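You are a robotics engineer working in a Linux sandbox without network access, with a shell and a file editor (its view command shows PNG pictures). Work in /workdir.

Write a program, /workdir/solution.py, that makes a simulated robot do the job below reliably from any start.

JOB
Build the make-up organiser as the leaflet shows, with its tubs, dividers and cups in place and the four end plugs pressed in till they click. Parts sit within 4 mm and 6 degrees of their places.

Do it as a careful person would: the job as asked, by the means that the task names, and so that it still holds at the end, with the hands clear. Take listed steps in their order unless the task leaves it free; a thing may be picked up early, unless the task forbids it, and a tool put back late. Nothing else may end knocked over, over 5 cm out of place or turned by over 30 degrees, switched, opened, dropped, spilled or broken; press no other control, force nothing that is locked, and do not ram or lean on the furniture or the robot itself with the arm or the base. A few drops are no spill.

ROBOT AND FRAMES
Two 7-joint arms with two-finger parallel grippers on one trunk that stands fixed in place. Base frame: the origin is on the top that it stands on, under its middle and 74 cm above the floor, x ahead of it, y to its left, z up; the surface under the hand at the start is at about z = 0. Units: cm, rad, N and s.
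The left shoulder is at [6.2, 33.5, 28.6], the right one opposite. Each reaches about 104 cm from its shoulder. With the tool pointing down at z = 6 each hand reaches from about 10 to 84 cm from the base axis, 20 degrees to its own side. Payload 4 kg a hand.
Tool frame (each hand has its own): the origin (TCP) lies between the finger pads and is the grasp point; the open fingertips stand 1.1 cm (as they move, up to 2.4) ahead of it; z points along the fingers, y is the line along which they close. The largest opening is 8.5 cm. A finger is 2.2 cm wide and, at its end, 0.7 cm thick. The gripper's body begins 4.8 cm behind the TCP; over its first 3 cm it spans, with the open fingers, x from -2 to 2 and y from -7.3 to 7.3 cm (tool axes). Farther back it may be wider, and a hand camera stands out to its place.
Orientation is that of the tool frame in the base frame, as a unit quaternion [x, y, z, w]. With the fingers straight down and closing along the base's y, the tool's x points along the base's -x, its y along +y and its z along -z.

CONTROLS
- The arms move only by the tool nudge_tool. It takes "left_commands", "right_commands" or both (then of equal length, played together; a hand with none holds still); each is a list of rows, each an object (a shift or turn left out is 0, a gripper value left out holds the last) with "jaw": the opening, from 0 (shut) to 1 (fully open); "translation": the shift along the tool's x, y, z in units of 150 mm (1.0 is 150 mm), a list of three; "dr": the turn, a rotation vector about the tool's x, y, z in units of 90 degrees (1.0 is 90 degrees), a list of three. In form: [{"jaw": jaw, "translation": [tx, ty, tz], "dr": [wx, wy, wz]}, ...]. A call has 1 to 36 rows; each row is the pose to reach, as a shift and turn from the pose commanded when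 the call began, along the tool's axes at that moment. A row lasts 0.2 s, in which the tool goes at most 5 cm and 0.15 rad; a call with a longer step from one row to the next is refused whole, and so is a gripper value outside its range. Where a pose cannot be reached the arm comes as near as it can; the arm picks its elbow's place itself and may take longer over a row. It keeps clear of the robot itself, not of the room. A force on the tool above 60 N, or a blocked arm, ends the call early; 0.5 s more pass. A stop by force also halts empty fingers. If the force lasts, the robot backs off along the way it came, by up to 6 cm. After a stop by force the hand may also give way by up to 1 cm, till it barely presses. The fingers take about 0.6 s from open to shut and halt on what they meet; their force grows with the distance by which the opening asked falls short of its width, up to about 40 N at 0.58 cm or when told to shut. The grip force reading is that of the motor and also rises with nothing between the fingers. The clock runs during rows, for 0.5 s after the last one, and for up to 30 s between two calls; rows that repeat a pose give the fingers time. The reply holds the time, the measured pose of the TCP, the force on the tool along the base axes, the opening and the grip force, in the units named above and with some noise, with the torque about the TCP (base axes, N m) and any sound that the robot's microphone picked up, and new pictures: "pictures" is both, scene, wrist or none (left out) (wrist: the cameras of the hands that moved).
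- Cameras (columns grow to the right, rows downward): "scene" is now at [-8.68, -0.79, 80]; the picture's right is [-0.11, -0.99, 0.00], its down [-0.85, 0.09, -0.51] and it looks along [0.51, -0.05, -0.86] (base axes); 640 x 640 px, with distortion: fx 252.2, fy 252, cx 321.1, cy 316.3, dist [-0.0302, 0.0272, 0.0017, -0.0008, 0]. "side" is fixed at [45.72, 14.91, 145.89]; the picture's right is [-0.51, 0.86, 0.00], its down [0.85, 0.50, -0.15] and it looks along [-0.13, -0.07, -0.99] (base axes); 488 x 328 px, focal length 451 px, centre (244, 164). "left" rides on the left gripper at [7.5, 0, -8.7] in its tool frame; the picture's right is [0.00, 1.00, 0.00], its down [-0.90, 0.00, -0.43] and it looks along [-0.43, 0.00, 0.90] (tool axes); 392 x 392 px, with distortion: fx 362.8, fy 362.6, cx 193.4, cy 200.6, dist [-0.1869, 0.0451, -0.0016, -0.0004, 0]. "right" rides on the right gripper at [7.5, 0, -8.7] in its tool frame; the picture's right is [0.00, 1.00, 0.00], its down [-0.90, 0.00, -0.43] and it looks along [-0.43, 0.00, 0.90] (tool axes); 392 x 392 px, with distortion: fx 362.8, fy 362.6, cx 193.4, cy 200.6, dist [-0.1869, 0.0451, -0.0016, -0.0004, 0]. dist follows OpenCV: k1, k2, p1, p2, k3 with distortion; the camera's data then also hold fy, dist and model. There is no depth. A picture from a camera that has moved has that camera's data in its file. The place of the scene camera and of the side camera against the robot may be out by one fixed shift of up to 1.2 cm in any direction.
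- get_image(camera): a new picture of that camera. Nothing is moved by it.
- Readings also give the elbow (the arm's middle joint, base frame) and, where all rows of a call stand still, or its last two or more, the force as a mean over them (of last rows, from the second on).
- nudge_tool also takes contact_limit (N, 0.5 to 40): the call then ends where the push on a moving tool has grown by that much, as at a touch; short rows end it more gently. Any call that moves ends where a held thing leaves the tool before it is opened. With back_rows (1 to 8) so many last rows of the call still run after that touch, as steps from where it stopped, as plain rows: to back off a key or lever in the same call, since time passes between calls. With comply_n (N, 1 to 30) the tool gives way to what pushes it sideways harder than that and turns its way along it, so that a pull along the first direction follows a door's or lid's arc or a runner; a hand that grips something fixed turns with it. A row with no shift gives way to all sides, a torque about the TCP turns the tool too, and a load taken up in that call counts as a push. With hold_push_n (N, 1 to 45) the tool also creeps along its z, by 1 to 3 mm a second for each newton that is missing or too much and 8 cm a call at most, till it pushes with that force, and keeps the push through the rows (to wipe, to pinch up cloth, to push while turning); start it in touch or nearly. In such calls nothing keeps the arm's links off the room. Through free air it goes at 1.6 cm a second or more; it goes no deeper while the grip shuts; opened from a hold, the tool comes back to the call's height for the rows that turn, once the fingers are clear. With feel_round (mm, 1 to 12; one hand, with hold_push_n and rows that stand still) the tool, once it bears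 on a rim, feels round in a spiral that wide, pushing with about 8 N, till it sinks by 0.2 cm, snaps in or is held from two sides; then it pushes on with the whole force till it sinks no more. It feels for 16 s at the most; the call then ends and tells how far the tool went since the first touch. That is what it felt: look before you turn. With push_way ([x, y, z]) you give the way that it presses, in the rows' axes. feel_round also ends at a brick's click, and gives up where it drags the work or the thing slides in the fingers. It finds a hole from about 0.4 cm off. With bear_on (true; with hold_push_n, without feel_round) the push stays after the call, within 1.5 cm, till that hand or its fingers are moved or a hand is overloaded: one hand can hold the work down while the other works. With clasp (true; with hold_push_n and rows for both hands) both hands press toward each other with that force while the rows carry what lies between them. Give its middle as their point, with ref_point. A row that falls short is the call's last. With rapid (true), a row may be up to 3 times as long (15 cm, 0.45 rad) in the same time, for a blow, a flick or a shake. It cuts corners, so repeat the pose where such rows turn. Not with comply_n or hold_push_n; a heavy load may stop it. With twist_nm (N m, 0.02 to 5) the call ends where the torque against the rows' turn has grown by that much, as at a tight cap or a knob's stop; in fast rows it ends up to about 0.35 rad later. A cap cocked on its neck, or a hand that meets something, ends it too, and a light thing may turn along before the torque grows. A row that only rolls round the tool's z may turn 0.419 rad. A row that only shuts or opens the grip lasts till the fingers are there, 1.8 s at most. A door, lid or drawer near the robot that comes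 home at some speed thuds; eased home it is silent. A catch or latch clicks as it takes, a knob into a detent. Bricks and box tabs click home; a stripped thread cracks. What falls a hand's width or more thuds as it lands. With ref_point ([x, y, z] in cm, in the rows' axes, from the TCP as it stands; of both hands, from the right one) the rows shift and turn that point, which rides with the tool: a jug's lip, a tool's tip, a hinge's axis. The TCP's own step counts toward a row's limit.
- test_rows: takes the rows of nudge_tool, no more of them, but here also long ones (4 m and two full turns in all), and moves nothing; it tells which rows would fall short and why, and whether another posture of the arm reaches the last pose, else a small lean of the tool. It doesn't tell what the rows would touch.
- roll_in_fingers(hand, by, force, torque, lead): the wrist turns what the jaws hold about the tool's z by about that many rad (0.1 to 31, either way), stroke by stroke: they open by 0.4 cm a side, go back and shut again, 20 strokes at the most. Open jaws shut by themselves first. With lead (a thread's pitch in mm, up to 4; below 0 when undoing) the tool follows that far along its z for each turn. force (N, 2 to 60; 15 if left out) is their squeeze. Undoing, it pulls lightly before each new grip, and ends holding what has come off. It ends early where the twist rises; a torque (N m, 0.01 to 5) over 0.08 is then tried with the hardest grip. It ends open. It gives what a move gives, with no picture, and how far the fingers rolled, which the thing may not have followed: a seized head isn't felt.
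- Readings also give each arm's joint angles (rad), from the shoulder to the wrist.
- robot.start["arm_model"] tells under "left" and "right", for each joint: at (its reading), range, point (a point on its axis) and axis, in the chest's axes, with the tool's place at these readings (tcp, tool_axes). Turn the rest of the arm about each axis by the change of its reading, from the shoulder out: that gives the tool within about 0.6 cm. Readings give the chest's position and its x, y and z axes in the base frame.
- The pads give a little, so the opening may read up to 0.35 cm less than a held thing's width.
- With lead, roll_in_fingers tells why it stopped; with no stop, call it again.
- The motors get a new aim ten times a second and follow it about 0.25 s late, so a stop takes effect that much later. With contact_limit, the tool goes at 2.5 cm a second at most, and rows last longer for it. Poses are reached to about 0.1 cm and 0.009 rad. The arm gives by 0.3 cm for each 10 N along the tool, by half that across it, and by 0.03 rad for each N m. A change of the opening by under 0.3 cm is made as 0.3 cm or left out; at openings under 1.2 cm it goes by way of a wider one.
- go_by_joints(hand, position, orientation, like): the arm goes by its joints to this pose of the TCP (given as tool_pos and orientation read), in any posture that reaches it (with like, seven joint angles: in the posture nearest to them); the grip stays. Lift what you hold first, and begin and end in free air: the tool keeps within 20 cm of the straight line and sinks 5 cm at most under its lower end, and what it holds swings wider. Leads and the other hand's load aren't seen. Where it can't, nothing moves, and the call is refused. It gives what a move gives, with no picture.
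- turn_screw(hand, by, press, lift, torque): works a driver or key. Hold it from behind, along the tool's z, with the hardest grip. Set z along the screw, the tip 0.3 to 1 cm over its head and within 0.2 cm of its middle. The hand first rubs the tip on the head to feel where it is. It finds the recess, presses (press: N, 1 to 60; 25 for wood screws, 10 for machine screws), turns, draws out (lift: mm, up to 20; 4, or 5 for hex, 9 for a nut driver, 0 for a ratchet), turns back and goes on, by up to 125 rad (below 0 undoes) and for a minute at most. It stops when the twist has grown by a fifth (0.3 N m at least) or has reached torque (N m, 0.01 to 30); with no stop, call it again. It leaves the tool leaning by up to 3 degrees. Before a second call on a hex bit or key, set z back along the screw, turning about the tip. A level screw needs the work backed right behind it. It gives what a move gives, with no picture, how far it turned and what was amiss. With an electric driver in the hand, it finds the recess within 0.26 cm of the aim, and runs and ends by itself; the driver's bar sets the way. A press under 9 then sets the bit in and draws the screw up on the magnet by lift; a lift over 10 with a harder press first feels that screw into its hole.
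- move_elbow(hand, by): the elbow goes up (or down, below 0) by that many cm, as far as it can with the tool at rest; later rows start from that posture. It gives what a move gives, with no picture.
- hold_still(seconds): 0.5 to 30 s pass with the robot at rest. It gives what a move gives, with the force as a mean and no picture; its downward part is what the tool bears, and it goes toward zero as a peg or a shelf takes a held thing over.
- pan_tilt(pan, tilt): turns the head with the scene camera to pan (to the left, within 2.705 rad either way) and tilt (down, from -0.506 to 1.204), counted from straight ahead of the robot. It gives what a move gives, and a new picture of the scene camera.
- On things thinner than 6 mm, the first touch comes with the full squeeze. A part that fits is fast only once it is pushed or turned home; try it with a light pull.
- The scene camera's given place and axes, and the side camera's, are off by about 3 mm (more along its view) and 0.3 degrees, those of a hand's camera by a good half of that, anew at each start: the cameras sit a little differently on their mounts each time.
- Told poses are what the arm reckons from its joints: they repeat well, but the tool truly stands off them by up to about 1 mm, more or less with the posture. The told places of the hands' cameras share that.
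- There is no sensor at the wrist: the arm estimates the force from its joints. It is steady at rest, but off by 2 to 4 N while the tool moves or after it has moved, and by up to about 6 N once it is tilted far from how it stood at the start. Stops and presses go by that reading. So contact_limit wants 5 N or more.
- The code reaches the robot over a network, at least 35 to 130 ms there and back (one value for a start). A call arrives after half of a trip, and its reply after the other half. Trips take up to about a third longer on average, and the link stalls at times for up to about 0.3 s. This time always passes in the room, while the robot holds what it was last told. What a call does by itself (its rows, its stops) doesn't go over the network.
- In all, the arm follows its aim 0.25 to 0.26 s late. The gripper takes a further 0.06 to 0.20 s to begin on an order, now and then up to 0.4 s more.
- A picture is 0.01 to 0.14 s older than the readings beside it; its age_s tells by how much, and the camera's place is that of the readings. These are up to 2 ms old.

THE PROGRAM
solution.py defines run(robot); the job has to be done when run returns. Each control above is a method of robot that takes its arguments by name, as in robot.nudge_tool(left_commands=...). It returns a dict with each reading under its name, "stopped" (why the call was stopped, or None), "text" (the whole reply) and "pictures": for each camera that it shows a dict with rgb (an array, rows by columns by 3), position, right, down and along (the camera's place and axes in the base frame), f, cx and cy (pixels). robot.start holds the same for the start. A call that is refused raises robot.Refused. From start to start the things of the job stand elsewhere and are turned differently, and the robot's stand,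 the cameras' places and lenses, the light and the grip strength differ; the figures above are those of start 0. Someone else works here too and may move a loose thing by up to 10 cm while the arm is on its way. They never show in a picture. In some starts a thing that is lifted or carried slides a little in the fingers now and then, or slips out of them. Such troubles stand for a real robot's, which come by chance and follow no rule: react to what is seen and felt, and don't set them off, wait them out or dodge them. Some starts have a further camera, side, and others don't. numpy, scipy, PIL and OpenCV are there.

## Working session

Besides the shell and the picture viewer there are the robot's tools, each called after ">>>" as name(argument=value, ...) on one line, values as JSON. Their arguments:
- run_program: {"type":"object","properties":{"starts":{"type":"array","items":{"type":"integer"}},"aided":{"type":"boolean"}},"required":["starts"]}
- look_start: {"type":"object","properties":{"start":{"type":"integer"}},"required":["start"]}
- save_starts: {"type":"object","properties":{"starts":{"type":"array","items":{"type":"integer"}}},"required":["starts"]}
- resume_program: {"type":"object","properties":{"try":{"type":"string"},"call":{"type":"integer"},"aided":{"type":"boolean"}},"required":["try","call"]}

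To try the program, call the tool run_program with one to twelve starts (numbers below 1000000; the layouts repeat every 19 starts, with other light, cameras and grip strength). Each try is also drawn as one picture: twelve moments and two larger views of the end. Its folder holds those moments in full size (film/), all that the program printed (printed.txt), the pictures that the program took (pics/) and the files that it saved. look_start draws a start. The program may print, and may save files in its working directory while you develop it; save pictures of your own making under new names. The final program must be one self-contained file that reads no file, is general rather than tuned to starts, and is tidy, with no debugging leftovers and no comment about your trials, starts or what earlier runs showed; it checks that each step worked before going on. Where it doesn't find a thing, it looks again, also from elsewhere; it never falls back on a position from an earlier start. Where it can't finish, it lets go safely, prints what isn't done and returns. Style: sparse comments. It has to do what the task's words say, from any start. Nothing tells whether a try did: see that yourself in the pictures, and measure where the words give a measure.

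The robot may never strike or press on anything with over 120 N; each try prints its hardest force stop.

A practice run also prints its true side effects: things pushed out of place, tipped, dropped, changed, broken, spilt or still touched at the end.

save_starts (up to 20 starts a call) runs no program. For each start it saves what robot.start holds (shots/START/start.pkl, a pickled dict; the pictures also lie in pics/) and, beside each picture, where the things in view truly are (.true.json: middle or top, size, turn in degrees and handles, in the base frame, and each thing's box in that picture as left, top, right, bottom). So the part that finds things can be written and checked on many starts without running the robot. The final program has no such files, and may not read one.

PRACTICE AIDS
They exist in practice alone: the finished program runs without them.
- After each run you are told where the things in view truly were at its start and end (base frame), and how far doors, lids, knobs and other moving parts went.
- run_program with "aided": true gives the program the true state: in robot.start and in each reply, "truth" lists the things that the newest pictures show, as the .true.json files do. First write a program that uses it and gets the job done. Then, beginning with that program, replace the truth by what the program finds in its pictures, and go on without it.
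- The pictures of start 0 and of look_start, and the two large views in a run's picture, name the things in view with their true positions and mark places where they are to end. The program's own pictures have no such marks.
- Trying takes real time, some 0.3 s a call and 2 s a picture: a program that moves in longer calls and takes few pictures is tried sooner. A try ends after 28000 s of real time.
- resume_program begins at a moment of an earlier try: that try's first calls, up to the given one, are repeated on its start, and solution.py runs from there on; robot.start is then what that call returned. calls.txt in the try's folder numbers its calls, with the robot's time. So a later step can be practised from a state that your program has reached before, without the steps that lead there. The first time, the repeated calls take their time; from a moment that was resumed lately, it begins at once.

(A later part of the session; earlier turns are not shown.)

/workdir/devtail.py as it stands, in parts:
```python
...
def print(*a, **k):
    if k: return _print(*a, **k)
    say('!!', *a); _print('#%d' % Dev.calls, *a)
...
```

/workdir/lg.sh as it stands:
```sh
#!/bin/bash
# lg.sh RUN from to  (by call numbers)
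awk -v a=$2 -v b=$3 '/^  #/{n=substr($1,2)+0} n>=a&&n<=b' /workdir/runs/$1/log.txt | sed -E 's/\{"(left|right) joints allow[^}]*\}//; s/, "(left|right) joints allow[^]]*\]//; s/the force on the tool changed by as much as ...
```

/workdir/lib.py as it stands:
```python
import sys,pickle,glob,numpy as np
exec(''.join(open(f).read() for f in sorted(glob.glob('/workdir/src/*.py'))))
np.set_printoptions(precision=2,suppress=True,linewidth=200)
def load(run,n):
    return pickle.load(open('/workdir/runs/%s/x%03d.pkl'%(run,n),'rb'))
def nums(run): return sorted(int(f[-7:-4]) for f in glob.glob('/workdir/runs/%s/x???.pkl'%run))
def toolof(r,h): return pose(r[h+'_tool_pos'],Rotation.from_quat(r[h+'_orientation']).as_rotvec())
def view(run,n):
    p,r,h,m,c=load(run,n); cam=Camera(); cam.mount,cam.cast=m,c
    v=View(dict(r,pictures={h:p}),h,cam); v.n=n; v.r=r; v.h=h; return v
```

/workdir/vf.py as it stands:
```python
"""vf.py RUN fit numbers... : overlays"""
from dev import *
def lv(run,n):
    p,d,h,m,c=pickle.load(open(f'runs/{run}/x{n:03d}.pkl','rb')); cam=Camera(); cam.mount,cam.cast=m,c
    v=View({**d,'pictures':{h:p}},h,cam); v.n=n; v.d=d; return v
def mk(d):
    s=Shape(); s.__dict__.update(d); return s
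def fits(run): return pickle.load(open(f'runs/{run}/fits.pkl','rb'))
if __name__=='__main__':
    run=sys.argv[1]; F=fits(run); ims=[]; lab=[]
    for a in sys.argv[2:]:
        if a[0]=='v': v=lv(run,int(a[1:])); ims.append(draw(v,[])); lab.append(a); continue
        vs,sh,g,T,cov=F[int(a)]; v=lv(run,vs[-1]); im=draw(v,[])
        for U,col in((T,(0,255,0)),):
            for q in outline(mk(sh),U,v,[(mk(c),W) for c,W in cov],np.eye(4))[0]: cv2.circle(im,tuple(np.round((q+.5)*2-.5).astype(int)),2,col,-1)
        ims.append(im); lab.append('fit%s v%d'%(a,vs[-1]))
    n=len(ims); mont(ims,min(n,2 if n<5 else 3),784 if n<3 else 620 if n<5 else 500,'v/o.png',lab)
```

```bash
cd /workdir && for s in 2 3 4 5 6 8 9 10; do awk '/^==/{if(n>1&&k!="tub")print FILENAME,k,c,t; k=$2;c=$5;n=0;t=""} /pushed/{n++; $1=""; t=t $0} END{}' runs/014_start$s/log.txt; done; ./lg.sh 014_start6 296 342 | grep -v 'gap 8\.[45]. $'
```

```text
runs/014_start2/log.txt post 81  [ 0.09 -0.08 1.58] [ 0.03 -0.02 0.04]
runs/014_start3/log.txt post 68  [0. 0.09 1.51] [-0.04 0.06 0.03]
runs/014_start3/log.txt ringed call  [ 0.23 -0.14 1.25] [ 0.05 0.06 -0.25]
runs/014_start5/log.txt post 59  [ 0.02 -0.01 1.59] [-0.02 -0.02 1.57] [-0.06 -0.05 0.09]
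runs/014_start5/log.txt post 74  [ 0.02 -0.04 1.57] [ 0.01 -0.07 1.63] [ 0.06 -0.22 0.11]
runs/014_start6/log.txt post 76  [ 0.02 -0.02 1.57] [ 0.02 -0.1 0.05]
runs/014_start10/log.txt post 64  [-0.24 0.33 1.8 ] [-0. -0.03 0.02]
 #296 887/1325s l n4 at [28.52 -4.07 25.75] F [-1. 3. -1.] gap .00 {'hardest press of base, trunk or arm so far': '70 N', 'stops so far': 3}
 #297 889/1327s l n6 at [27.41 -8.48 26.94] F [-1. . 2.] gap 8.52 {'hardest press of base, trunk or arm so far': '70 N', 'stops so far': 3}
 fit90 measure_stack v[297] d [-. .01 . ] r [-. -. .1] s .78 at [33.66 5.77 16.8 ]
 fit91 measure_seated v[297] d [.01 .01 .11] r [.4 -.1 -. ] s .85 at [28.63 -4.15 19.11]
 seated [.01 -.01 .11] .85
== cup after call 297
 job left cup71[37.1 24.4 3.5] tilt 15 in part 15
 #298 894/1333s l n18 at [37.97 25.02 17.15] F [-1. 2. 1.] gap 8.52 {'hardest press of base, trunk or arm so far': '70 N', 'stops so far': 3}
 locate [.02 .01 .01] [37.08 24.37 .53] .8
 #299 897/1338s l n12 at [37.35 24.52 9.77] F [-1. 3. 1.] gap 6.31 {'hardest press of base, trunk or arm so far': '70 N', 'stops so far': 3}
 locate [-. -.02 -.02] [37.08 24.35 .5 ] .74
 #300 900/1341s l n11 {lim8} at [37.35 24.53 6.23] F [-1. 1. 1.] gap 6.31 {'hardest press of base, trunk or arm so far': '70 N', 'stops so far': 3}
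 #301 901/1343s l n3 at [37.35 24.52 6.25] F [-1. 1. 3.] gap 4.99 {'hardest press of base, trunk or arm so far': '70 N', 'stops so far': 3}
 #302 903/1345s l n4 at [37.43 24.46 8.44] F [-2. 3. -1.] gap 4.99 {'hardest press of base, trunk or arm so far': '70 N', 'stops so far': 3}
 #303 910/1359s l n35 at [33.42 9.67 26.43] F [-2. . -.] gap 4.99 {'hardest press of base, trunk or arm so far': '70 N', 'stops so far': 3}
 fit92 check_grip v[303] d [-.01 .04 -.01] r [.1 .1 -. ] s .72 at [33.6 9.93 20.7 ]
 grip [.72 .41 .18 .25 .26] [-.02 .01 .02]
 fit93 measure_stack v[303] d [.04 .07 -. ] r [-. . .2] s .77 at [33.7 5.84 16.8 ]
 #304 914/1367s l n17 {lim10} at [33.49 9.69 24.35] F [-2. 1. 2.] gap 4.99 {"row 17: touch", 'hardest press of base, trunk or arm so far': '70 N', 'stops so far': 3}
 #305 916/1372s l n5 {'hold_push_n': 10} at [33.49 9.73 24.33] F [-2. . 8.] gap 4.99 {'hardest press of base, trunk or arm so far': '70 N', 'stops so far': 3}
 pushed [.06 -.03 . ]
 #306 918/1375s l n3 at [33.48 9.72 24.35] F [-1. 1. .] gap 6.28 {'hardest press of base, trunk or arm so far': '70 N', 'stops so far': 3}
 #307 919/1377s l n4 at [33.43 9.75 27.08] F [-. 1. -.] gap 6.28 {'hardest press of base, trunk or arm so far': '70 N', 'stops so far': 3}
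 #308 921/1379s l n6 at [33.95 10.93 30.84] F [-1. . 1.] gap 8.47 {'hardest press of base, trunk or arm so far': '70 N', 'stops so far': 3}
 fit94 measure_stack v[308] d [-.08 -.05 -.01] r [-. . -.4] s .82 at [33.62 5.79 16.79]
 fit95 measure_seated v[308] d [.03 -.18 .42] r [. -.3 . ] s .74 at [33.56 9.81 19. ]
 seated [-.18 -.02 .42] .74
!! Trouble: the cup doesn't sit in its place.
== recover after call 308
 #309 927/1386s l n28 at [27.95 41.97 36.7 ] F [-1. . 2.] gap 8.47 {'hardest press of base, trunk or arm so far': '70 N', 'stops so far': 3}
 #310 933/1392s l n26 at [29.96 41.02 34.74] F [-2. 1. 3.] gap 8.47 {'hardest press of base, trunk or arm so far': '70 N', 'stops so far': 3}
 #311 936/1395s l n10 at [47.94 42.03 34.64] F [-2. . 1.] gap 8.47 {'hardest press of base, trunk or arm so far': '70 N', 'stops so far': 3}
 #312 939/1399s l n11 at [45.93 23.01 34.66] F [-2. . 1.] gap 8.47 {'hardest press of base, trunk or arm so far': '70 N', 'stops so far': 3}
 #313 941/1402s l n10 at [41.98 4.98 34.57] F [-2. -1. 2.] gap 8.47 {'hardest press of base, trunk or arm so far': '70 N', 'stops so far': 3}
 #314 944/1406s l n9 at [27.94 5. 35.03] F [. -1. .] gap 8.47 {'hardest press of base, trunk or arm so far': '70 N', 'stops so far': 3}
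 #315 946/1409s l n10 at [29.92 22.98 35.03] F [-2. -1. 2.] gap 8.47 {'hardest press of base, trunk or arm so far': '70 N', 'stops so far': 3}
 #316 952/1414s l n24 at [27.85 41.99 37.02] F [-1. 1. .] gap 8.47 {'hardest press of base, trunk or arm so far': '70 N', 'stops so far': 3}
 #317 958/1420s r n26 at [29.98 -41.06 35.09] F [-1. -. -.] gap 8.52 {'hardest press of base, trunk or arm so far': '70 N', 'stops so far': 3}
 #318 960/1423s r n10 at [47.93 -42.11 35.1 ] F [-2. . .] gap 8.52 {'hardest press of base, trunk or arm so far': '70 N', 'stops so far': 3}
 #319 963/1427s r n11 at [45.99 -23.07 35.04] F [-. -1. -.] gap 8.52 {'hardest press of base, trunk or arm so far': '70 N', 'stops so far': 3}
 #320 966/1430s r n10 at [42.09 -5.06 35. ] F [-2. . -1.] gap 8.52 {'hardest press of base, trunk or arm so far': '70 N', 'stops so far': 3}
 #321 968/1433s r n9 at [28.05 -5.03 35.03] F [-1. -. .] gap 8.52 {'hardest press of base, trunk or arm so far': '70 N', 'stops so far': 3}
 #322 971/1436s r n10 at [29.98 -23.02 35.01] F [-1. 1. -.] gap 8.52 {'hardest press of base, trunk or arm so far': '70 N', 'stops so far': 3}
 fit96 measure_stack v[314, 313, 321, 320] d [.01 -.01 -.01] r [-. . .2] s .77 at [33.62 5.77 16.79]
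 found v310-322 on None: DOUBT MISSING ['cup']
 #323 980/1448s r n24 at [27.91 -42.05 37.05] F [-1. 1. -.] gap 8.52 {'hardest press of base, trunk or arm so far': '70 N', 'stops so far': 3}
 #324 984/1452s l n16 at [36.19 7.32 37.37] F [-1. 1. 1.] gap 8.47 {'hardest press of base, trunk or arm so far': '70 N', 'stops so far': 3}
 #325 991/1458s l n30 at [31.77 6.18 37.31] F [-1. 1. -1.] gap 8.47 {'hardest press of base, trunk or arm so far': '70 N', 'stops so far': 3}
 #326 994/1461s l n14 at [30.53 5.77 37.31] F [-1. 1. .] gap 8.47 {'hardest press of base, trunk or arm so far': '70 N', 'stops so far': 3}
 #327 999/1467s l n22 at [33.54 2.68 37.33] F [-2. 1. 1.] gap 8.47 {'hardest press of base, trunk or arm so far': '70 N', 'stops so far': 3}
 #328 1006/1473s l n30 at [33.57 8.32 37.34] F [. -. 1.] gap 8.47 {'hardest press of base, trunk or arm so far': '70 N', 'stops so far': 3}
 #329 1008/1476s l n9 at [33.61 8.86 37.3 ] F [-2. -. .] gap 8.47 {'hardest press of base, trunk or arm so far': '70 N', 'stops so far': 3}
 fit97 measure_seated v[324, 326, 327, 329] d [.06 -.05 .07] r [-.1 .1 . ] s .83 at [33.56 9.92 18.66]
 fit98 measure_seated v[324, 326, 327, 329] d [.02 -. .81] r [-.4 -.2 -. ] s .31 at [33.77 1.55 19.4 ]
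 found v324-329 on ringed shelf: DOUBT MISSING []
== cup after call 329
 job right cup73[38.5 -14.4 3.5] tilt 15 in part 15
 #330 1014/1481s l n20 at [27.87 41.99 37.08] F [-1. 1. 1.] gap 8.47 {'hardest press of base, trunk or arm so far': '70 N', 'stops so far': 3}
 #331 1018/1485s r n17 at [37.83 -13.85 13.14] F [-1. -. -.] gap 8.52 {'hardest press of base, trunk or arm so far': '70 N', 'stops so far': 3}
 locate [-.03 .07 -.01] [38.46 -14.31 .53] .79
 #332 1020/1488s r n6 at [38.74 -14.63 9.8 ] F [-2. 1. .] gap 6.31 {'hardest press of base, trunk or arm so far': '70 N', 'stops so far': 3}
 locate [-.01 .01 -.01] [38.45 -14.31 .52] .8
 #333 1023/1492s r n11 {lim8} at [38.73 -14.62 6.19] F [-1. 1. 1.] gap 6.31 {'hardest press of base, trunk or arm so far': '70 N', 'stops so far': 3}
 #334 1024/1494s r n3 at [38.73 -14.62 6.21] F [-2. 1. 1.] gap 4.96 {'hardest press of base, trunk or arm so far': '70 N', 'stops so far': 3}
 #335 1026/1496s r n4 at [38.7 -14.57 8.41] F [-2. 1. -.] gap 4.96 {'hardest press of base, trunk or arm so far': '70 N', 'stops so far': 3}
 #336 1030/1504s r n21 at [33.81 1.15 26.25] F [-1. . -1.] gap 4.96 {'hardest press of base, trunk or arm so far': '70 N', 'stops so far': 3}
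 fit99 check_grip v[336] d [-.01 .04 -.01] r [-.1 .1 . ] s .76 at [33.81 1.52 20.57]
 grip [.76 .42 .16 .26 .24] [-.04 -.01 .01]
 fit100 measure_stack v[336] d [.04 .02 -.01] r [. -. -.2] s .80 at [33.66 5.8 16.79]
 #337 1035/1514s r n17 {lim10} at [33.91 1.07 24.31] F [-2. 1. .] gap 4.96 {"row 17: touch", 'hardest press of base, trunk or arm so far': '70 N', 'stops so far': 3}
 #338 1036/1520s r n5 {'hold_push_n': 10} at [33.93 1.08 24.29] F [-2. . 9.] gap 4.96 {'hardest press of base, trunk or arm so far': '70 N', 'stops so far': 3}
 pushed [.16 -.12 .03]
 #339 1038/1527s r n3 at [33.92 1.08 24.31] F [-1. . -1.] gap 6.28 {'hardest press of base, trunk or arm so far': '70 N', 'stops so far': 3}
 #340 1039/1530s r n4 at [33.84 1.01 26.88] F [-2. 1. -1.] gap 6.28 {'hardest press of base, trunk or arm so far': '70 N', 'stops so far': 3}
 #341 1041/1532s r n6 at [33.74 2.63 31.09] F [-1. -1. -1.] gap 8.52 {'hardest press of base, trunk or arm so far': '70 N', 'stops so far': 3}
 fit101 measure_stack v[341] d [-.01 .02 -.01] r [-. -. -.1] s .85 at [33.65 5.82 16.79]
 fit102 measure_seated v[341] d [.06 -.1 .05] r [.2 . -. ] s .83 at [33.8 1.53 18.64]
 seated [-.11 -.06 .05] .83
== recover after call 341
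 #342 1046/1536s r n22 at [27.89 -42.01 36.77] F [-2. 1. -.] gap 8.52 {'hardest press of base, trunk or arm so far': '70 N', 'stops so far': 3}
!! The organiser is built.
!! calls 342 real 1536 s
```

```bash
cd /workdir && sed -i "s/s\/ nudge\/\/;/s\/ nudge\/\/; s\/,? ?.hardest press of base[^}]*\/\/; s\/\\\\{\\\\}\/\/;/" lg.sh && cat > ev.sh <<'E'
#!/bin/bash
# events only
./lg.sh $1 ${2:-0} ${3:-9999} ${4:-190} | grep -E '^(!!|==| job| found| locate|.*stopped|.*left the)|seated \[|pushed|REFUSED'
E
chmod +x ev.sh; ./lg.sh 014_start3 180 186;  ./ev.sh 014_start3 187 312
```

```text
 #180 578/824s r n18 at [49.52 -34.04 20.47] F [-1. -. 2.] gap 8.48 
 locate [.01 .03 .05] [45.91 -33.78 .21] .85
 #181 582/828s r n11 at [45.55 -40.13 7.38] F [-1. 1. 1.] gap 1.60 
 locate [-.01 .01 .03] [45.91 -33.77 .24] .8
 #182 584/831s r n9 {lim8} at [45.54 -40.09 4.52] F [-1. -. 2.] gap 1.60 
 #183 586/833s r n3 at [45.54 -40.09 4.52] F [-1. . 1.] gap .35 
 #184 587/836s r n4 at [45.57 -40.14 6.69] F [-1. -. -1.] gap .35 
 #185 588/838s r n33 at [45.2 -38.97 13.54] F [-1. -. -.] gap .00 {'row 4: the held thing left the tool; the commanded pose is now the measured one'}
!! Trouble: the part slipped out of the fingers.
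== recover after call 185
 #186 592/842s r n14 at [27.96 -42. 37.01] F [-1. 2. -1.] gap .00 
 found v187-199 on None: rin77[45.9 -34.3 1.9] DOUBT MISSING []
== ringed shelf after call 199
 job right rin77[45.9 -34.3 1.9] tilt 16 in part 15
 locate [.03 .03 .14] [45.93 -34.32 .34] .85
 locate [-.07 .07 -.06] [45.86 -34.25 .28] .83
 pushed [.23 -.14 1.25]
 pushed [.05 .06 -.25]
 seated [-.01 .01 -.09] .85
== plug after call 214
 job right plu76[35.5 -15.1 1.8] tilt 15 in part 15
 locate [-.05 .07 . ] [35.48 -15.08 .49] .85
 locate [. . .01] [35.48 -15.08 .5 ] .83
 pushed [.14 .02 .47]
 seated [.07 -.04 .56] .76
 seated [.04 -.02 .02] .75
== plug after call 232
 job right plu81[26.5 -18.5 1.8] tilt 15 in part 15
 locate [-.03 .08 -. ] [26.51 -18.44 .48] .79
 locate [.01 .01 .05] [26.51 -18.43 .54] .76
 pushed [.09 .1 .39]
 seated [.04 -.01 .43] .81
 seated [.02 . .04] .71
== plug after call 248
 job left plu74[31.3 15.8 1.3] tilt 35 in part 35
 locate [.01 -.15 -. ] [31.28 15.66 -. ] .58
 locate [.01 .01 .01] [31.28 15.66 .01] .58
 pushed [.15 .06 .75]
 seated [.27 .21 -.9 ] .59
!! Trouble: the plug doesn't sit in its place.
== recover after call 261
 found v263-275 on None: plu60[18.8 13.7 1.2]/180 DOUBT MISSING []
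== plug after call 275
 job left plu82[26.7 23.6 1.8] tilt -15 in part -15
 locate [. -.08 -. ] [26.67 23.52 .54] .93
 locate [.02 -.02 .04] [26.69 23.49 .58] .88
 pushed [.05 -.07 .62]
 seated [.01 .03 .56] .87
 seated [.03 .04 -.01] .8
== plug after call 296
!! Trouble: no plug can be brought to its place.
== recover after call 296
 found v298-310 on None: DOUBT MISSING []
== plug after call 310
!! Trouble: no plug can be brought to its place.
== recover after call 310
```

```bash
cd /workdir && ./lg.sh 014_start3 248 261; python3 - <<'E'
from lib import *
for n in (7,9,10,11,250,251,255,256,257,261,266,267,268):
    try: p,r,h,_,_=load('014_start3',n)
    except: continue
    print(n,[(t['centre'],t['tilt']) for t in r['truth'] if 'plug' in t['name']])
E
python3 vf.py 014_start3 v250 v251 v255 v261
```

```text
 #248 771/1145s r n6 at [48.98 .4 26.95] F [-1. . -1.] gap 8.48 
 fit73 measure_stack v[248] d [.03 -.03 . ] r [. -. -.] s .93 at [34.37 4.98 16.8 ]
 fit74 measure_seated v[248] d [.02 . .04] r [.3 -.1 -. ] s .71 at [44.54 .39 19.04]
 seated [.02 . .04] .71
== plug after call 248
 job left plu74[31.3 15.8 1.3] tilt 35 in part 35
 #249 778/1153s r n30 at [29.79 -38.06 36.49] F [. -. -.] gap 8.48 
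 #250 780/1155s r n7 at [27.87 -41.87 37.08] F [-1. 1. 1.] gap 8.48 
 #251 785/1160s l n20 at [34.42 19.23 13.52] F [-1. -1. 2.] gap 8.51 
 locate [.01 -.15 -. ] [31.28 15.66 -. ] .58
 #252 789/1167s l n17 at [32.34 16.7 6.18] F [-2. . .] gap 3.78 
 locate [.01 .01 .01] [31.28 15.66 .01] .58
 #253 791/1169s l n7 {lim8} at [32.37 16.67 3.8 ] F [-2. -1. 1.] gap 3.78 
 #254 793/1171s l n3 at [32.36 16.67 3.8 ] F [-2. -1. 1.] gap 2.43 
 #255 794/1173s l n4 at [32.31 16.69 6.07] F [-2. -2. -1.] gap 2.43 
 #256 799/1184s l n21 at [25.6 10.3 25.19] F [-. -2. -.] gap 2.43 
 fit75 check_grip v[256] d [-.05 .15 .03] r [.4 -.1 -.4] s .56 at [24.34 9.46 21.4 ]
 grip [.56 -.05 -.16 -.01 . ] [.02 -.14 .01]
 fit76 measure_stack v[256] d [-. -.11 -. ] r [. . -.3] s .67 at [34.37 4.87 16.8 ]
 #257 802/1195s l n19 {lim10} at [25.59 10.39 23.61] F [-1. 2. 3.] gap 2.43 {"row 14: touch"}
 #258 804/1201s l n5 {'hold_push_n': 10} at [25.65 10.44 23.53] F [-1. -1. 10.] gap 2.43 
 pushed [.15 .06 .75]
 #259 806/1208s l n3 at [25.64 10.45 23.57] F [-. -. -.] gap 3.71 {'heard': 'thud'}
 #260 808/1209s l n2 at [25.67 10.42 24.47] F [-1. -1. -.] gap 3.71 
 #261 809/1212s l n6 at [24.4 9.64 27.98] F [-1. -. .] gap 8.48 
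 fit77 measure_stack v[261] d [.07 -.02 . ] r [. -. -.] s .76 at [34.44 4.85 16.8 ]
 fit78 measure_seated v[261] d [.26 .23 -.9 ] r [-.5 .3 -. ] s .59 at [24.57 9.72 18.1 ]
 seated [.27 .21 -.9 ] .59
!! Trouble: the plug doesn't sit in its place.
== recover after call 261
7 []
9 []
10 []
11 []
251 []
256 []
261 []
266 []
267 []
268 []Traceback (most recent call last):
  File "/workdir/vf.py", line 12, in <module>
    if a[0]=='v': v=lv(run,int(a[1:])); ims.append(draw(v,[])); lab.append(a); continue
                    ~~^^^^^^^^^^^^^^^^
  File "/workdir/vf.py", line 4, in lv
    p,d,h,m,c=pickle.load(open(f'runs/{run}/x{n:03d}.pkl','rb')); cam=Camera(); cam.mount,cam.cast=m,c
                          ~~~~^^^^^^^^^^^^^^^^^^^^^^^^^^^^^^^^^
FileNotFoundError: [Errno 2] No such file or directory: 'runs/014_start3/x250.pkl'
```

View /workdir/v/o.png

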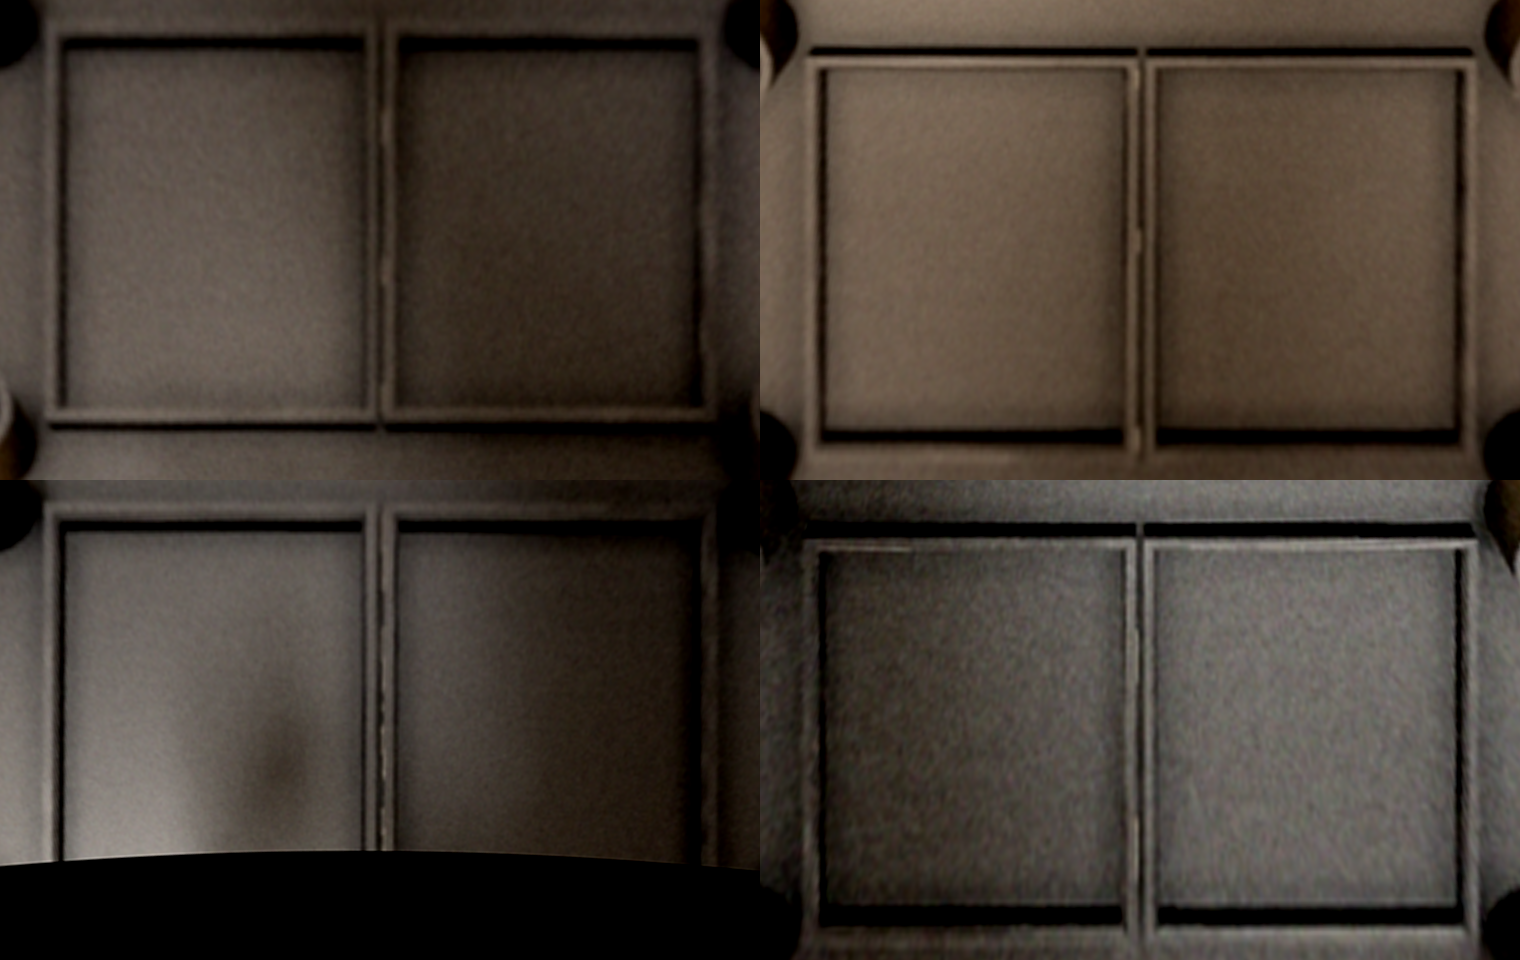

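```bash
cd /workdir && python3 vf.py 014_start3 v251 v252 75 v261; python3 - <<'E'
from lib import *
p,r,h,_,_=load('014_start3',252); print([(t['name'],t['centre'],t['tilt']) for t in r['truth']])
E
grep -n "found v7" runs/014_start3/log.txt | cut -c1-300
```

```text
[('rack base', [34.4, 4.9, 1.3], 0), ('grooved shelf', [34.4, 4.9, 9.6], 0), ('ringed shelf', [34.4, 5.0, 18.5], 0), ('rack post', [44.5, 0.3, 13.9], 0), ('rack post', [43.8, 10.9, 13.9], 0), ('rack post', [43.8, 10.9, 5.1], 0), ('rack post', [44.5, 0.3, 5.1], 0), ('little tub', [38.6, 5.1, 2.8], 0), ('brush cup', [44.3, 19.5, 3.5], 0), ('shelf divider', [37.8, 5.1, 11.8], 0), ('rack post', [24.2, 9.6, 13.9], 0), ('rack post', [25.0, -1.0, 13.9], 0), ('rack post', [24.3, 9.6, 5.1], 0), ('rack post', [25.0, -1.0, 5.1], 0), ('little tub', [30.3, 4.7, 2.8], 0), ('brush cup', [41.9, -16.9, 3.5], 0)]
21:   found v7-19 on None: 21 DOUBT  MISSING []
```

View /workdir/v/o.png

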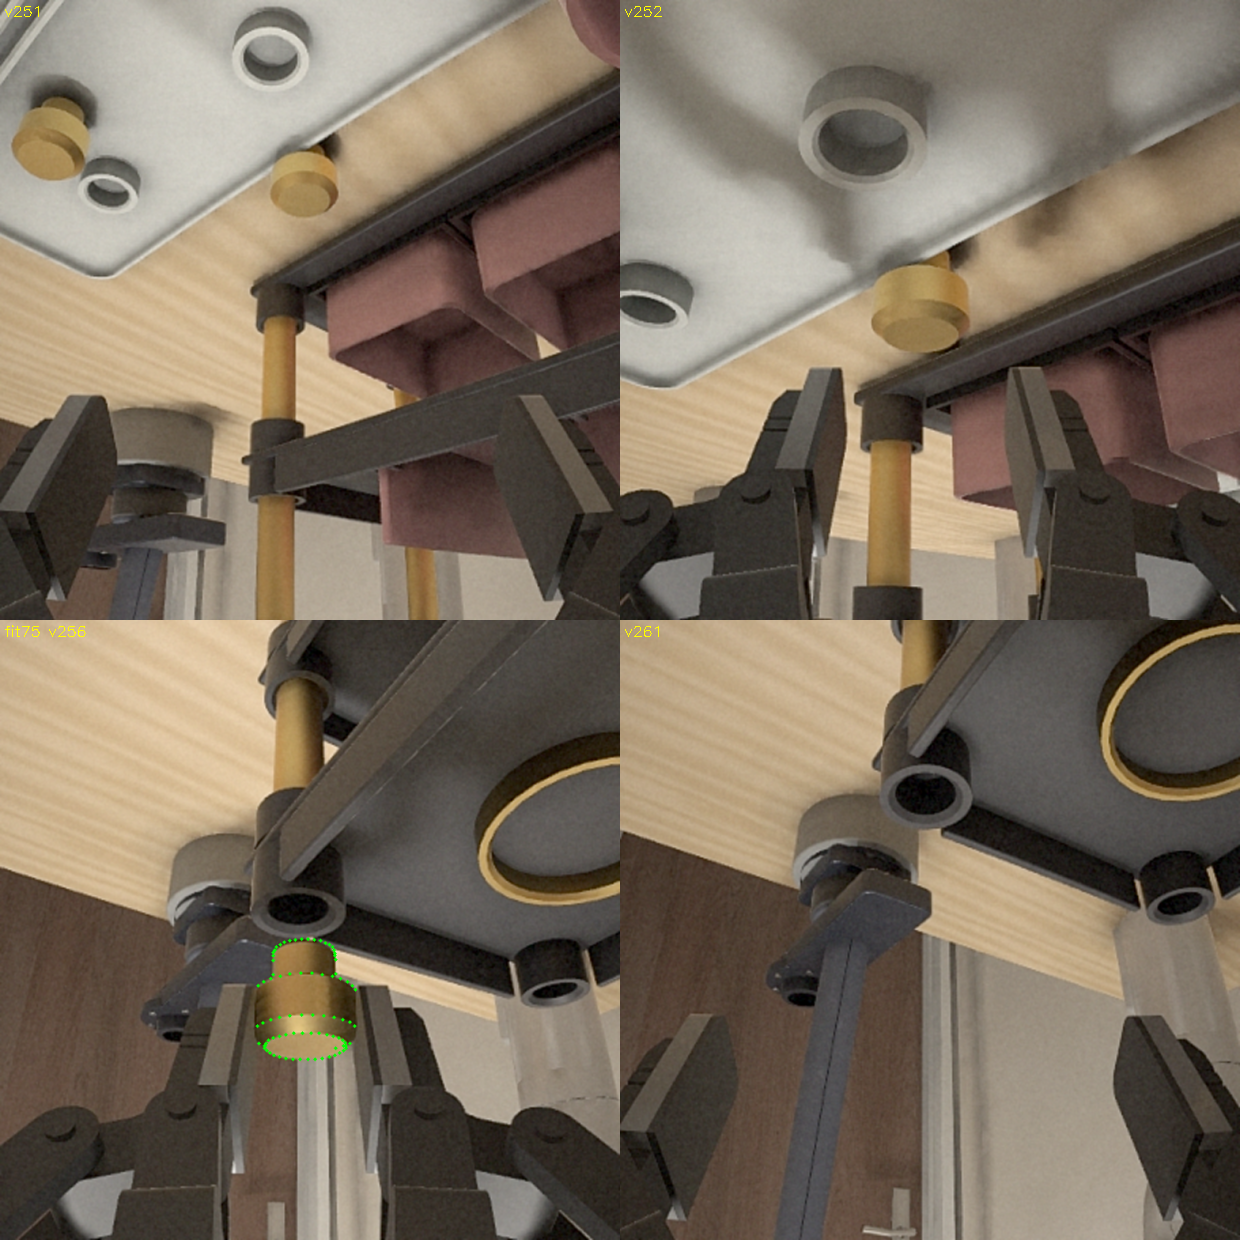

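```bash
cd /workdir && grep -h -E "pushed|^== " runs/014_start*/log.txt | awk '/^==/{k=$2} /pushed/{gsub(/[][]/,""); a[k]=a[k]" "$4} END{for(k in a) print k, a[k]}' | sed 's/ 0\./ ./g; s/-0\./-./g'; ./ev.sh 014_start5 190 430 170 | grep -v -E 'locate|pushed|seated' ; cat rs.py | head -20
```

```text
divider  .01 -.07 .04 .42 -.02 -.02 .01 -.03 .07 .01 .06 . -.1 .05 -.02 -.04
tub  -.22 -.98 -.81 -1.04 .04 -.61 -.85 -.8 -.64 .75 -.07 .3 -.17 .39 .17 .14 .07 .47 .04 -.01 . .01 .06 .22 .18 .19 .2 .14 .53 .26 -.25 .44 .03 .48 .01 .24 -.01 .05 .03 -.04
grooved  -.02 -.04 . .07 .07 -. .07 -.27
ringed  .03 -.02 1.25 -.25 .06 .02 .05 .09
cup  -.02 .01 .08 . .03
plug  .35 .38 .45 .55 .47 .39 .75 .62 .63 .46 .48 .46 .51 .41 .66 .46 .41 .41 .51 .39
post  1.43 -.04 -.03 1.8 .02 -.01 .01 -.07 .01 -. .01 .03 .02 .01 1.58 .04 -.01 . -.03 -.02 .04 .03 1.51 .03 .04 . -.01 -.01 .01 .41 .06 .08 .05 .04 .03 .03 .02 1.59 1.57 .09 1.57 1.63 .11 .05 .06 .02 .01 .03 .08 .02 .04 1.57 .05 .03 .01 .03 .02 .01 .02 .02 -. .06 .02 . .03 .01 -. -.02 -.03 .03 -.01 -.06
 #195 630/913s r n24 at [27.43 -27.44 11.6 ] F [3. 2. -1.] gap .00 {'row 6: the held thing left the tool; the commanded pose is now the measured one'}
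!! Trouble: the part slipped out of the fingers.
== recover after call 195
 found v197-209 on None: pos54[26.5 -30.4 4.8] DOUBT MISSING []
== post after call 209
 job right pos54[26.5 -30.4 4.8] tilt 25 in part 25
!! Trouble: the post isn't where it was.
== recover after call 211
 found v213-225 on None: pos54[26.6 -30.5 4.8] DOUBT MISSING []
== post after call 225
 job right pos54[26.6 -30.5 4.8] tilt 25 in part 25
!! Trouble: the post isn't where it was.
== recover after call 226
 found v228-240 on None: pos54[26.6 -30.4 4.8] DOUBT MISSING []
== post after call 240
 job right pos54[26.6 -30.4 4.8] tilt 25 in part 25
!! Trouble: the post isn't where it was.
== recover after call 241
 found v243-255 on None: pos67[26.7 -31.2 5.3]/10 DOUBT MISSING []
== post after call 255
 job right pos67[26.7 -31.2 5.3]/10 tilt 19 in part 25
== ringed shelf after call 266
 job right rin79[44.9 -37.4 2. ] tilt 2 in part 0
== plug after call 279
 job right plu80[35.3 -14.7 1.9] tilt 15 in part 15
== plug after call 295
 job right plu75[29.7 -15.2 1.9] tilt 15 in part 15
== plug after call 311
 job left plu82[35.1 22.5 1.9] tilt 15 in part 15
 #317 1037/1481s l n4 at [36.01 22.57 6.72] F [-1. -. 1.] gap .00 {'row 4: the held thing left the tool; the commanded pose is now the measured one'}
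!! Trouble: the part slipped out of the fingers.
== recover after call 317
 found v319-331 on None: plu82[35.1 22.6 1.8] DOUBT MISSING []
== plug after call 331
 job left plu82[35.1 22.6 1.8] tilt 15 in part 15
!! Trouble: the plug isn't where it was.
== recover after call 334
 found v336-348 on None: DOUBT plu42[37.7 28.7 1.7]/180 plu39[37.7 28.8 1.7]/68 plu37[37.6 28.7 1.7] plu31[37.5 28.8 1.8]/90 MISSING ['plug']
 found v350-353 on None: DOUBT plu49[37.9 28.7 1.7]/68 plu40[37.7 28.3 1.7] plu32[37.8 28.4 1.7]/180 plu28[37.7 28.7 1.7]/90 MISSING ['plug']
 found v354-359 on ringed shelf: DOUBT MISSING ['plug']
 found v354-359 on None: plu51[37.8 28.2 1.7]/180 DOUBT MISSING []
== plug after call 359
 job left plu81[29.6 24.4 1.9] tilt 15 in part 15
== plug after call 375
!! Trouble: no plug can be brought to its place.
== recover after call 375
 found v377-389 on None: DOUBT plu43[37.7 28.6 1.7]/180 plu41[37.7 28.8 1.7]/68 plu48[37.7 28.7 1. ]/17 plu32[37.6 28.8 1.7]/90 MISSING ['plug']
 found v391-394 on None: plu53[37.9 28.8 1.7]/68 DOUBT MISSING []
== plug after call 394
 job left plu53[37.9 28.8 1.7]/68 tilt -23 in part 45
!! Trouble: the plug doesn't sit in its place.
== recover after call 414
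 found v416-428 on None: DOUBT MISSING ['plug']
!! Trouble: the right arm was stopped: row 19: the arm was blocked (upper arm on something outside); the commanded pose is now the measured one.
== recover after call 429
# research tool: multi-view edge fit with free dimensions
import numpy as np, cv2, pickle, glob
from scipy.spatial.transform import Rotation as Rot
np.set_printoptions(precision=3,suppress=True,linewidth=200)
def rv(w): return Rot.from_rotvec(w).as_matrix()
def rz(a): return rv([0,0,a])
_s,_c=np.sin(np.radians(25.5)),np.cos(np.radians(25.5))
MR=np.array([[0,1,0],[-_c,0,-_s],[-_s,0,_c]]).T
MT=np.array([7.5,0,-8.73])
import os
GAM=float(os.environ.get('GAM',1))
class V:
    def __init__(s,p,d,h):
        s.p=p; s.h=h; s.d=d
        Rc=np.array([p['right'],p['down'],p['along']]).T
        s.Rt=Rot.from_matrix(Rc@MR.T).as_matrix(); s.pt=np.array(d[h+'_tool_pos']); s.gap=d[h+'_finger_gap']
        s.img=p['rgb'].astype(np.float32); s.lin=(s.img/255)**GAM; s.set(np.zeros(6))
    def set(s,m,off=0):
        s.R=s.Rt@rv(m[3:])@MR; s.c=s.pt+s.Rt@(MT+m[:3])+off
    def proj(s,P):
```

```bash
cd /workdir && ./lg.sh 014_start5 209 211 | cut -c1-120; ./lg.sh 014_start5 331 334| cut -c1-120; ./lg.sh 014_start5 395 414 | cut -c1-150; python3 vf.py 014_start5 v210 v334 v396 v397 v403 v414
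```

```text
 #209 678/967s r n10 at [29.94 -23.01 35.04] F [2. 2. -1.] gap 8.47 
 fit62 measure_stack v[201, 200, 207, 208] d [-.17 .12 -. ] r [. . .4] s .63 at [35.52 4.13 7.9 ]
 found v197-209 on None: pos54[26.5 -30.4 4.8] DOUBT MISSING []
== post after call 209
 job right pos54[26.5 -30.4 4.8] tilt 25 in part 25
 #210 692/986s r n36 at [28.17 -29.42 15.43] F [-1. 2. .] gap 8.47 
 #211 692/987s r n1 at [28.17 -29.42 15.43] F [-1. 2. .] gap 8.47 
 locate [-.55 -.51 -. ] [25.99 -30.96 .54] .32
!! Trouble: the post isn't where it was.
== recover after call 211
 #331 1085/1532s r n10 at [29.86 -22.99 34.94] F [. 1. .] gap 8.53 
 fit86 measure_stack v[323, 322, 329, 330] d [.06 -. .01] r [-. -. .1] s .83 at [35.7 4.23 16.81]
 found v319-331 on None: plu82[35.1 22.6 1.8] DOUBT MISSING []
== plug after call 331
 job left plu82[35.1 22.6 1.8] tilt 15 in part 15
 #332 1092/1541s r n24 at [27.89 -42. 36.8 ] F [-. 2. -.] gap 8.53 
 #333 1096/1545s l n17 at [34.65 22.29 13.46] F [-2. 1. 2.] gap 8.53 
 locate [.19 -.04 . ] [35.26 22.59 .52] .82
 #334 1100/1550s l n9 at [35.67 22.93 6.74] F [-. . 1.] gap 3.85 
 locate [. -. .01] [35.26 22.59 .53] .28
!! Trouble: the plug isn't where it was.
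== recover after call 334
 #395 1349/1845s l n30 at [45.8 12.93 32.13] F [-. 1. 3.] gap 8.47 
 fit97 measure_stack v[395] d [-.08 .06 -.01] r [. -. -.2] s .76 at [35.68 4.23 16.79]
 job left plu53[37.9 28.8 1.7]/68 tilt -23 in part 45
 #396 1354/1850s l n20 at [36.4 25.6 14.03] F [-. 1. 2.] gap 8.47 
 locate [-.09 -. -. ] [38.28 29.84 1.18] .57
 #397 1357/1853s l n9 at [36.92 27.26 6.98] F [. . 2.] gap 3.85 
 locate [.03 -.03 . ] [38.31 29.81 1.18] .58
 #398 1360/1856s l n9 {lim8} at [36.95 27.2 3.99] F [. 1. 2.] gap 3.85 
 #399 1361/1858s l n3 at [36.98 27.19 4.04] F [. . 2.] gap 2.45 
 #400 1363/1860s l n4 at [36.99 27.21 6.24] F [. -. .] gap 2.45 
 #401 1369/1872s l n28 at [28.23 -1.73 25.15] F [-1. 1. .] gap 2.45 
 fit98 check_grip v[401] d [. -.17 .03] r [-.2 -.7 .2] s .53 at [27.05 -2.74 21.33]
 grip [.53 .04 -.02 . .1 ] [-.14 .08 -.01]
 fit99 measure_stack v[401] d [.06 -.1 -. ] r [-. . .1] s .71 at [35.74 4.13 16.8 ]
 #402 1372/1884s l n19 {lim10} at [28.44 -2. 23.41] F [-1. -. 2.] gap 2.45 {"row 15: touch"}
 #403 1374/1890s l n5 {'hold_push_n': 10} at [28.44 -2. 23.34] F [-2. -1. 10.] gap 2.45 
 pushed [.12 -.02 .51]
 #404 1376/1894s l n3 at [28.44 -1.99 23.38] F [-2. -. 1.] gap 3.80 
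 #405 1377/1895s l n2 at [28.4 -1.99 24.39] F [-1. -. -.] gap 3.80 
 #406 1379/1897s l n6 at [27.32 -2.82 27.93] F [-1. -. 1.] gap 8.53 
 fit100 measure_stack v[406] d [.02 .01 -. ] r [-. . .2] s .86 at [35.77 4.14 16.8 ]
 fit101 measure_seated v[406] d [.08 .07 .6 ] r [-1.4 1.7 -. ] s .71 at [27.22 -2.93 19.6 ]
 seated [.09 .05 .6 ] .71
 #407 1382/1900s l n10 at [27.14 -2.88 27.09] F [-. -. 1.] gap .00 
 #408 1383/1901s l n20 {lim6} at [27.44 -2.94 27.03] F [-1. . 2.] gap .00 
 #409 1384/1903s l n5 {'hold_push_n': 22} at [27.53 -2.92 25.75] F [-1. -1. 2.] gap .00 
 #410 1385/1903s l n5 {'hold_push_n': 34} at [27.54 -2.93 25.77] F [-2. -1. 2.] gap .00 
 #411 1386/1904s l n5 {'hold_push_n': 45} at [27.54 -2.93 25.77] F [-2. -1. 2.] gap .00 
 #412 1388/1906s l n7 at [27.78 -2.92 25.67] F [-1. -1. 2.] gap .00 
 #413 1389/1907s l n3 at [27.78 -2.92 25.67] F [-1. -. 2.] gap .00 
 #414 1390/1909s l n6 at [27.41 -3.19 27.12] F [-1. . 1.] gap 8.53 
 fit102 measure_stack v[414] d [-.02 .03 -. ] r [. -. -.] s .86 at [35.75 4.17 16.8 ]
 fit103 measure_seated v[414] d [.08 .06 .61] r [-1.2 1.5 . ] s .80 at [27.21 -2.91 19.6 ]
 seated [.09 .04 .61] .8
!! Trouble: the plug doesn't sit in its place.
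== recover after call 414Traceback (most recent call last):
  File "/workdir/vf.py", line 12, in <module>
    if a[0]=='v': v=lv(run,int(a[1:])); ims.append(draw(v,[])); lab.append(a); continue
                    ~~^^^^^^^^^^^^^^^^
  File "/workdir/vf.py", line 4, in lv
    p,d,h,m,c=pickle.load(open(f'runs/{run}/x{n:03d}.pkl','rb')); cam=Camera(); cam.mount,cam.cast=m,c
                          ~~~~^^^^^^^^^^^^^^^^^^^^^^^^^^^^^^^^^
FileNotFoundError: [Errno 2] No such file or directory: 'runs/014_start5/x210.pkl'
```

View /workdir/v/o.png

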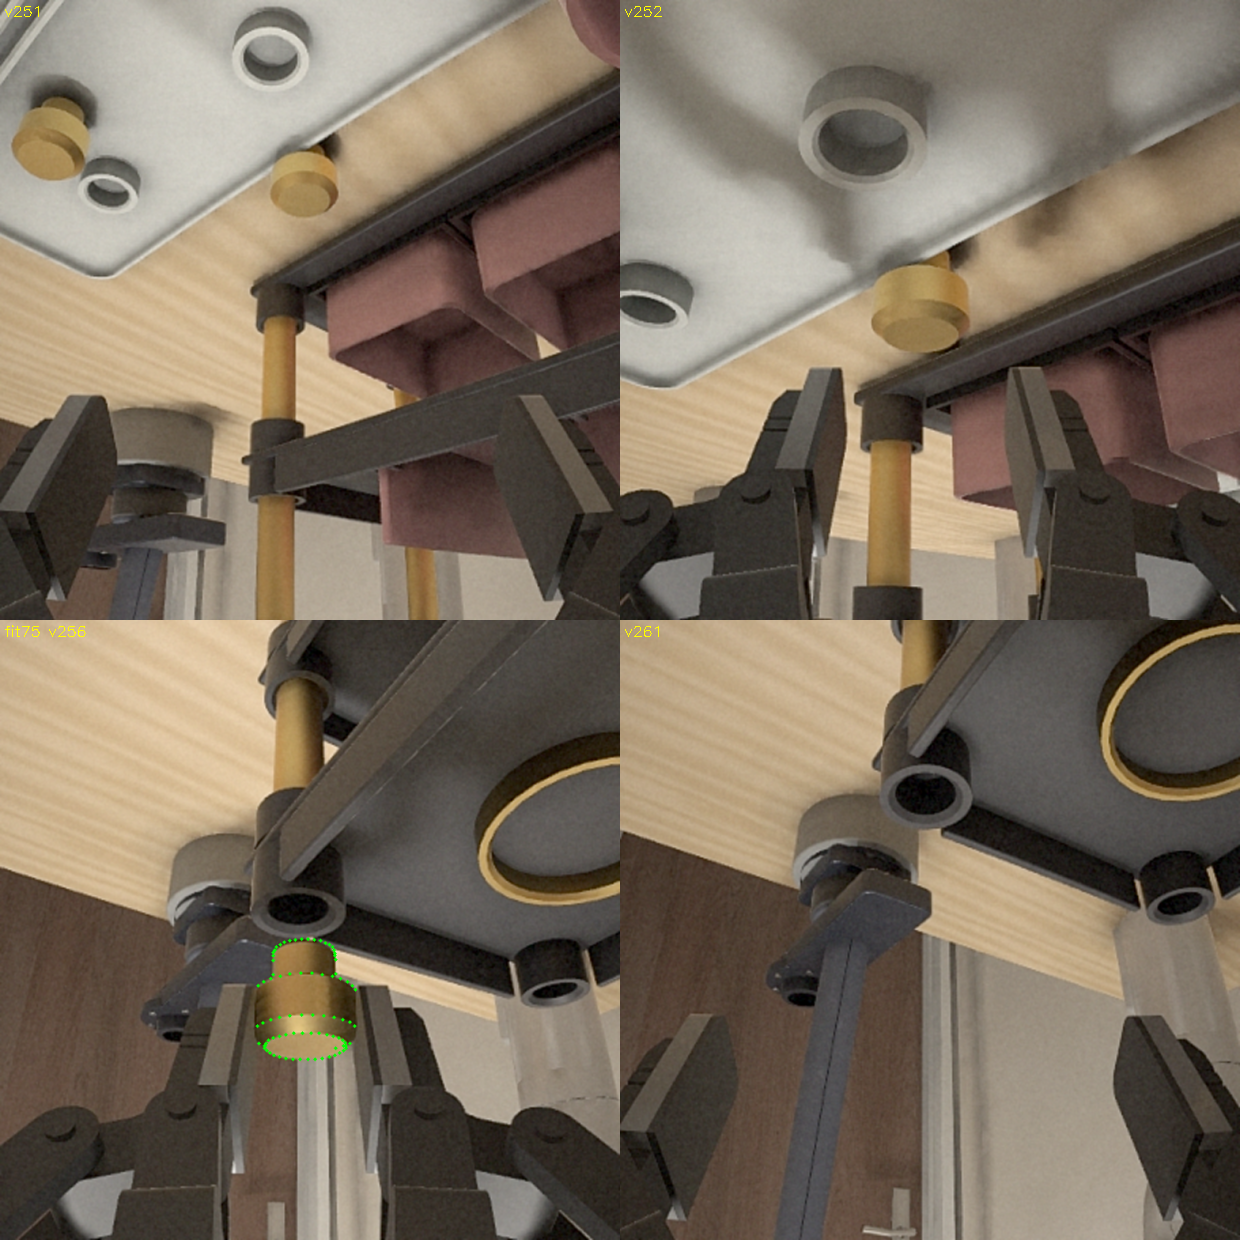

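```bash
cd /workdir && sed -i "s/run=sys.argv\[1\]; F=fits(run); ims=\[\]; lab=\[\]/import os; os.system('rm -f v\/o.png'); run=sys.argv[1]; F=fits(run); ims=[]; lab=[]/; s/        if a\[0\]=='v': v=lv/        if a[0]=='v' and not os.path.exists('runs\/%s\/x%03d.pkl'%(run,int(a[1:]))): print('no',a); continue\n        if a[0]=='v': v=lv/" vf.py; python3 vf.py 014_start5 v211 v350 v351 v353 v396 v397
```

```text
no v351
```

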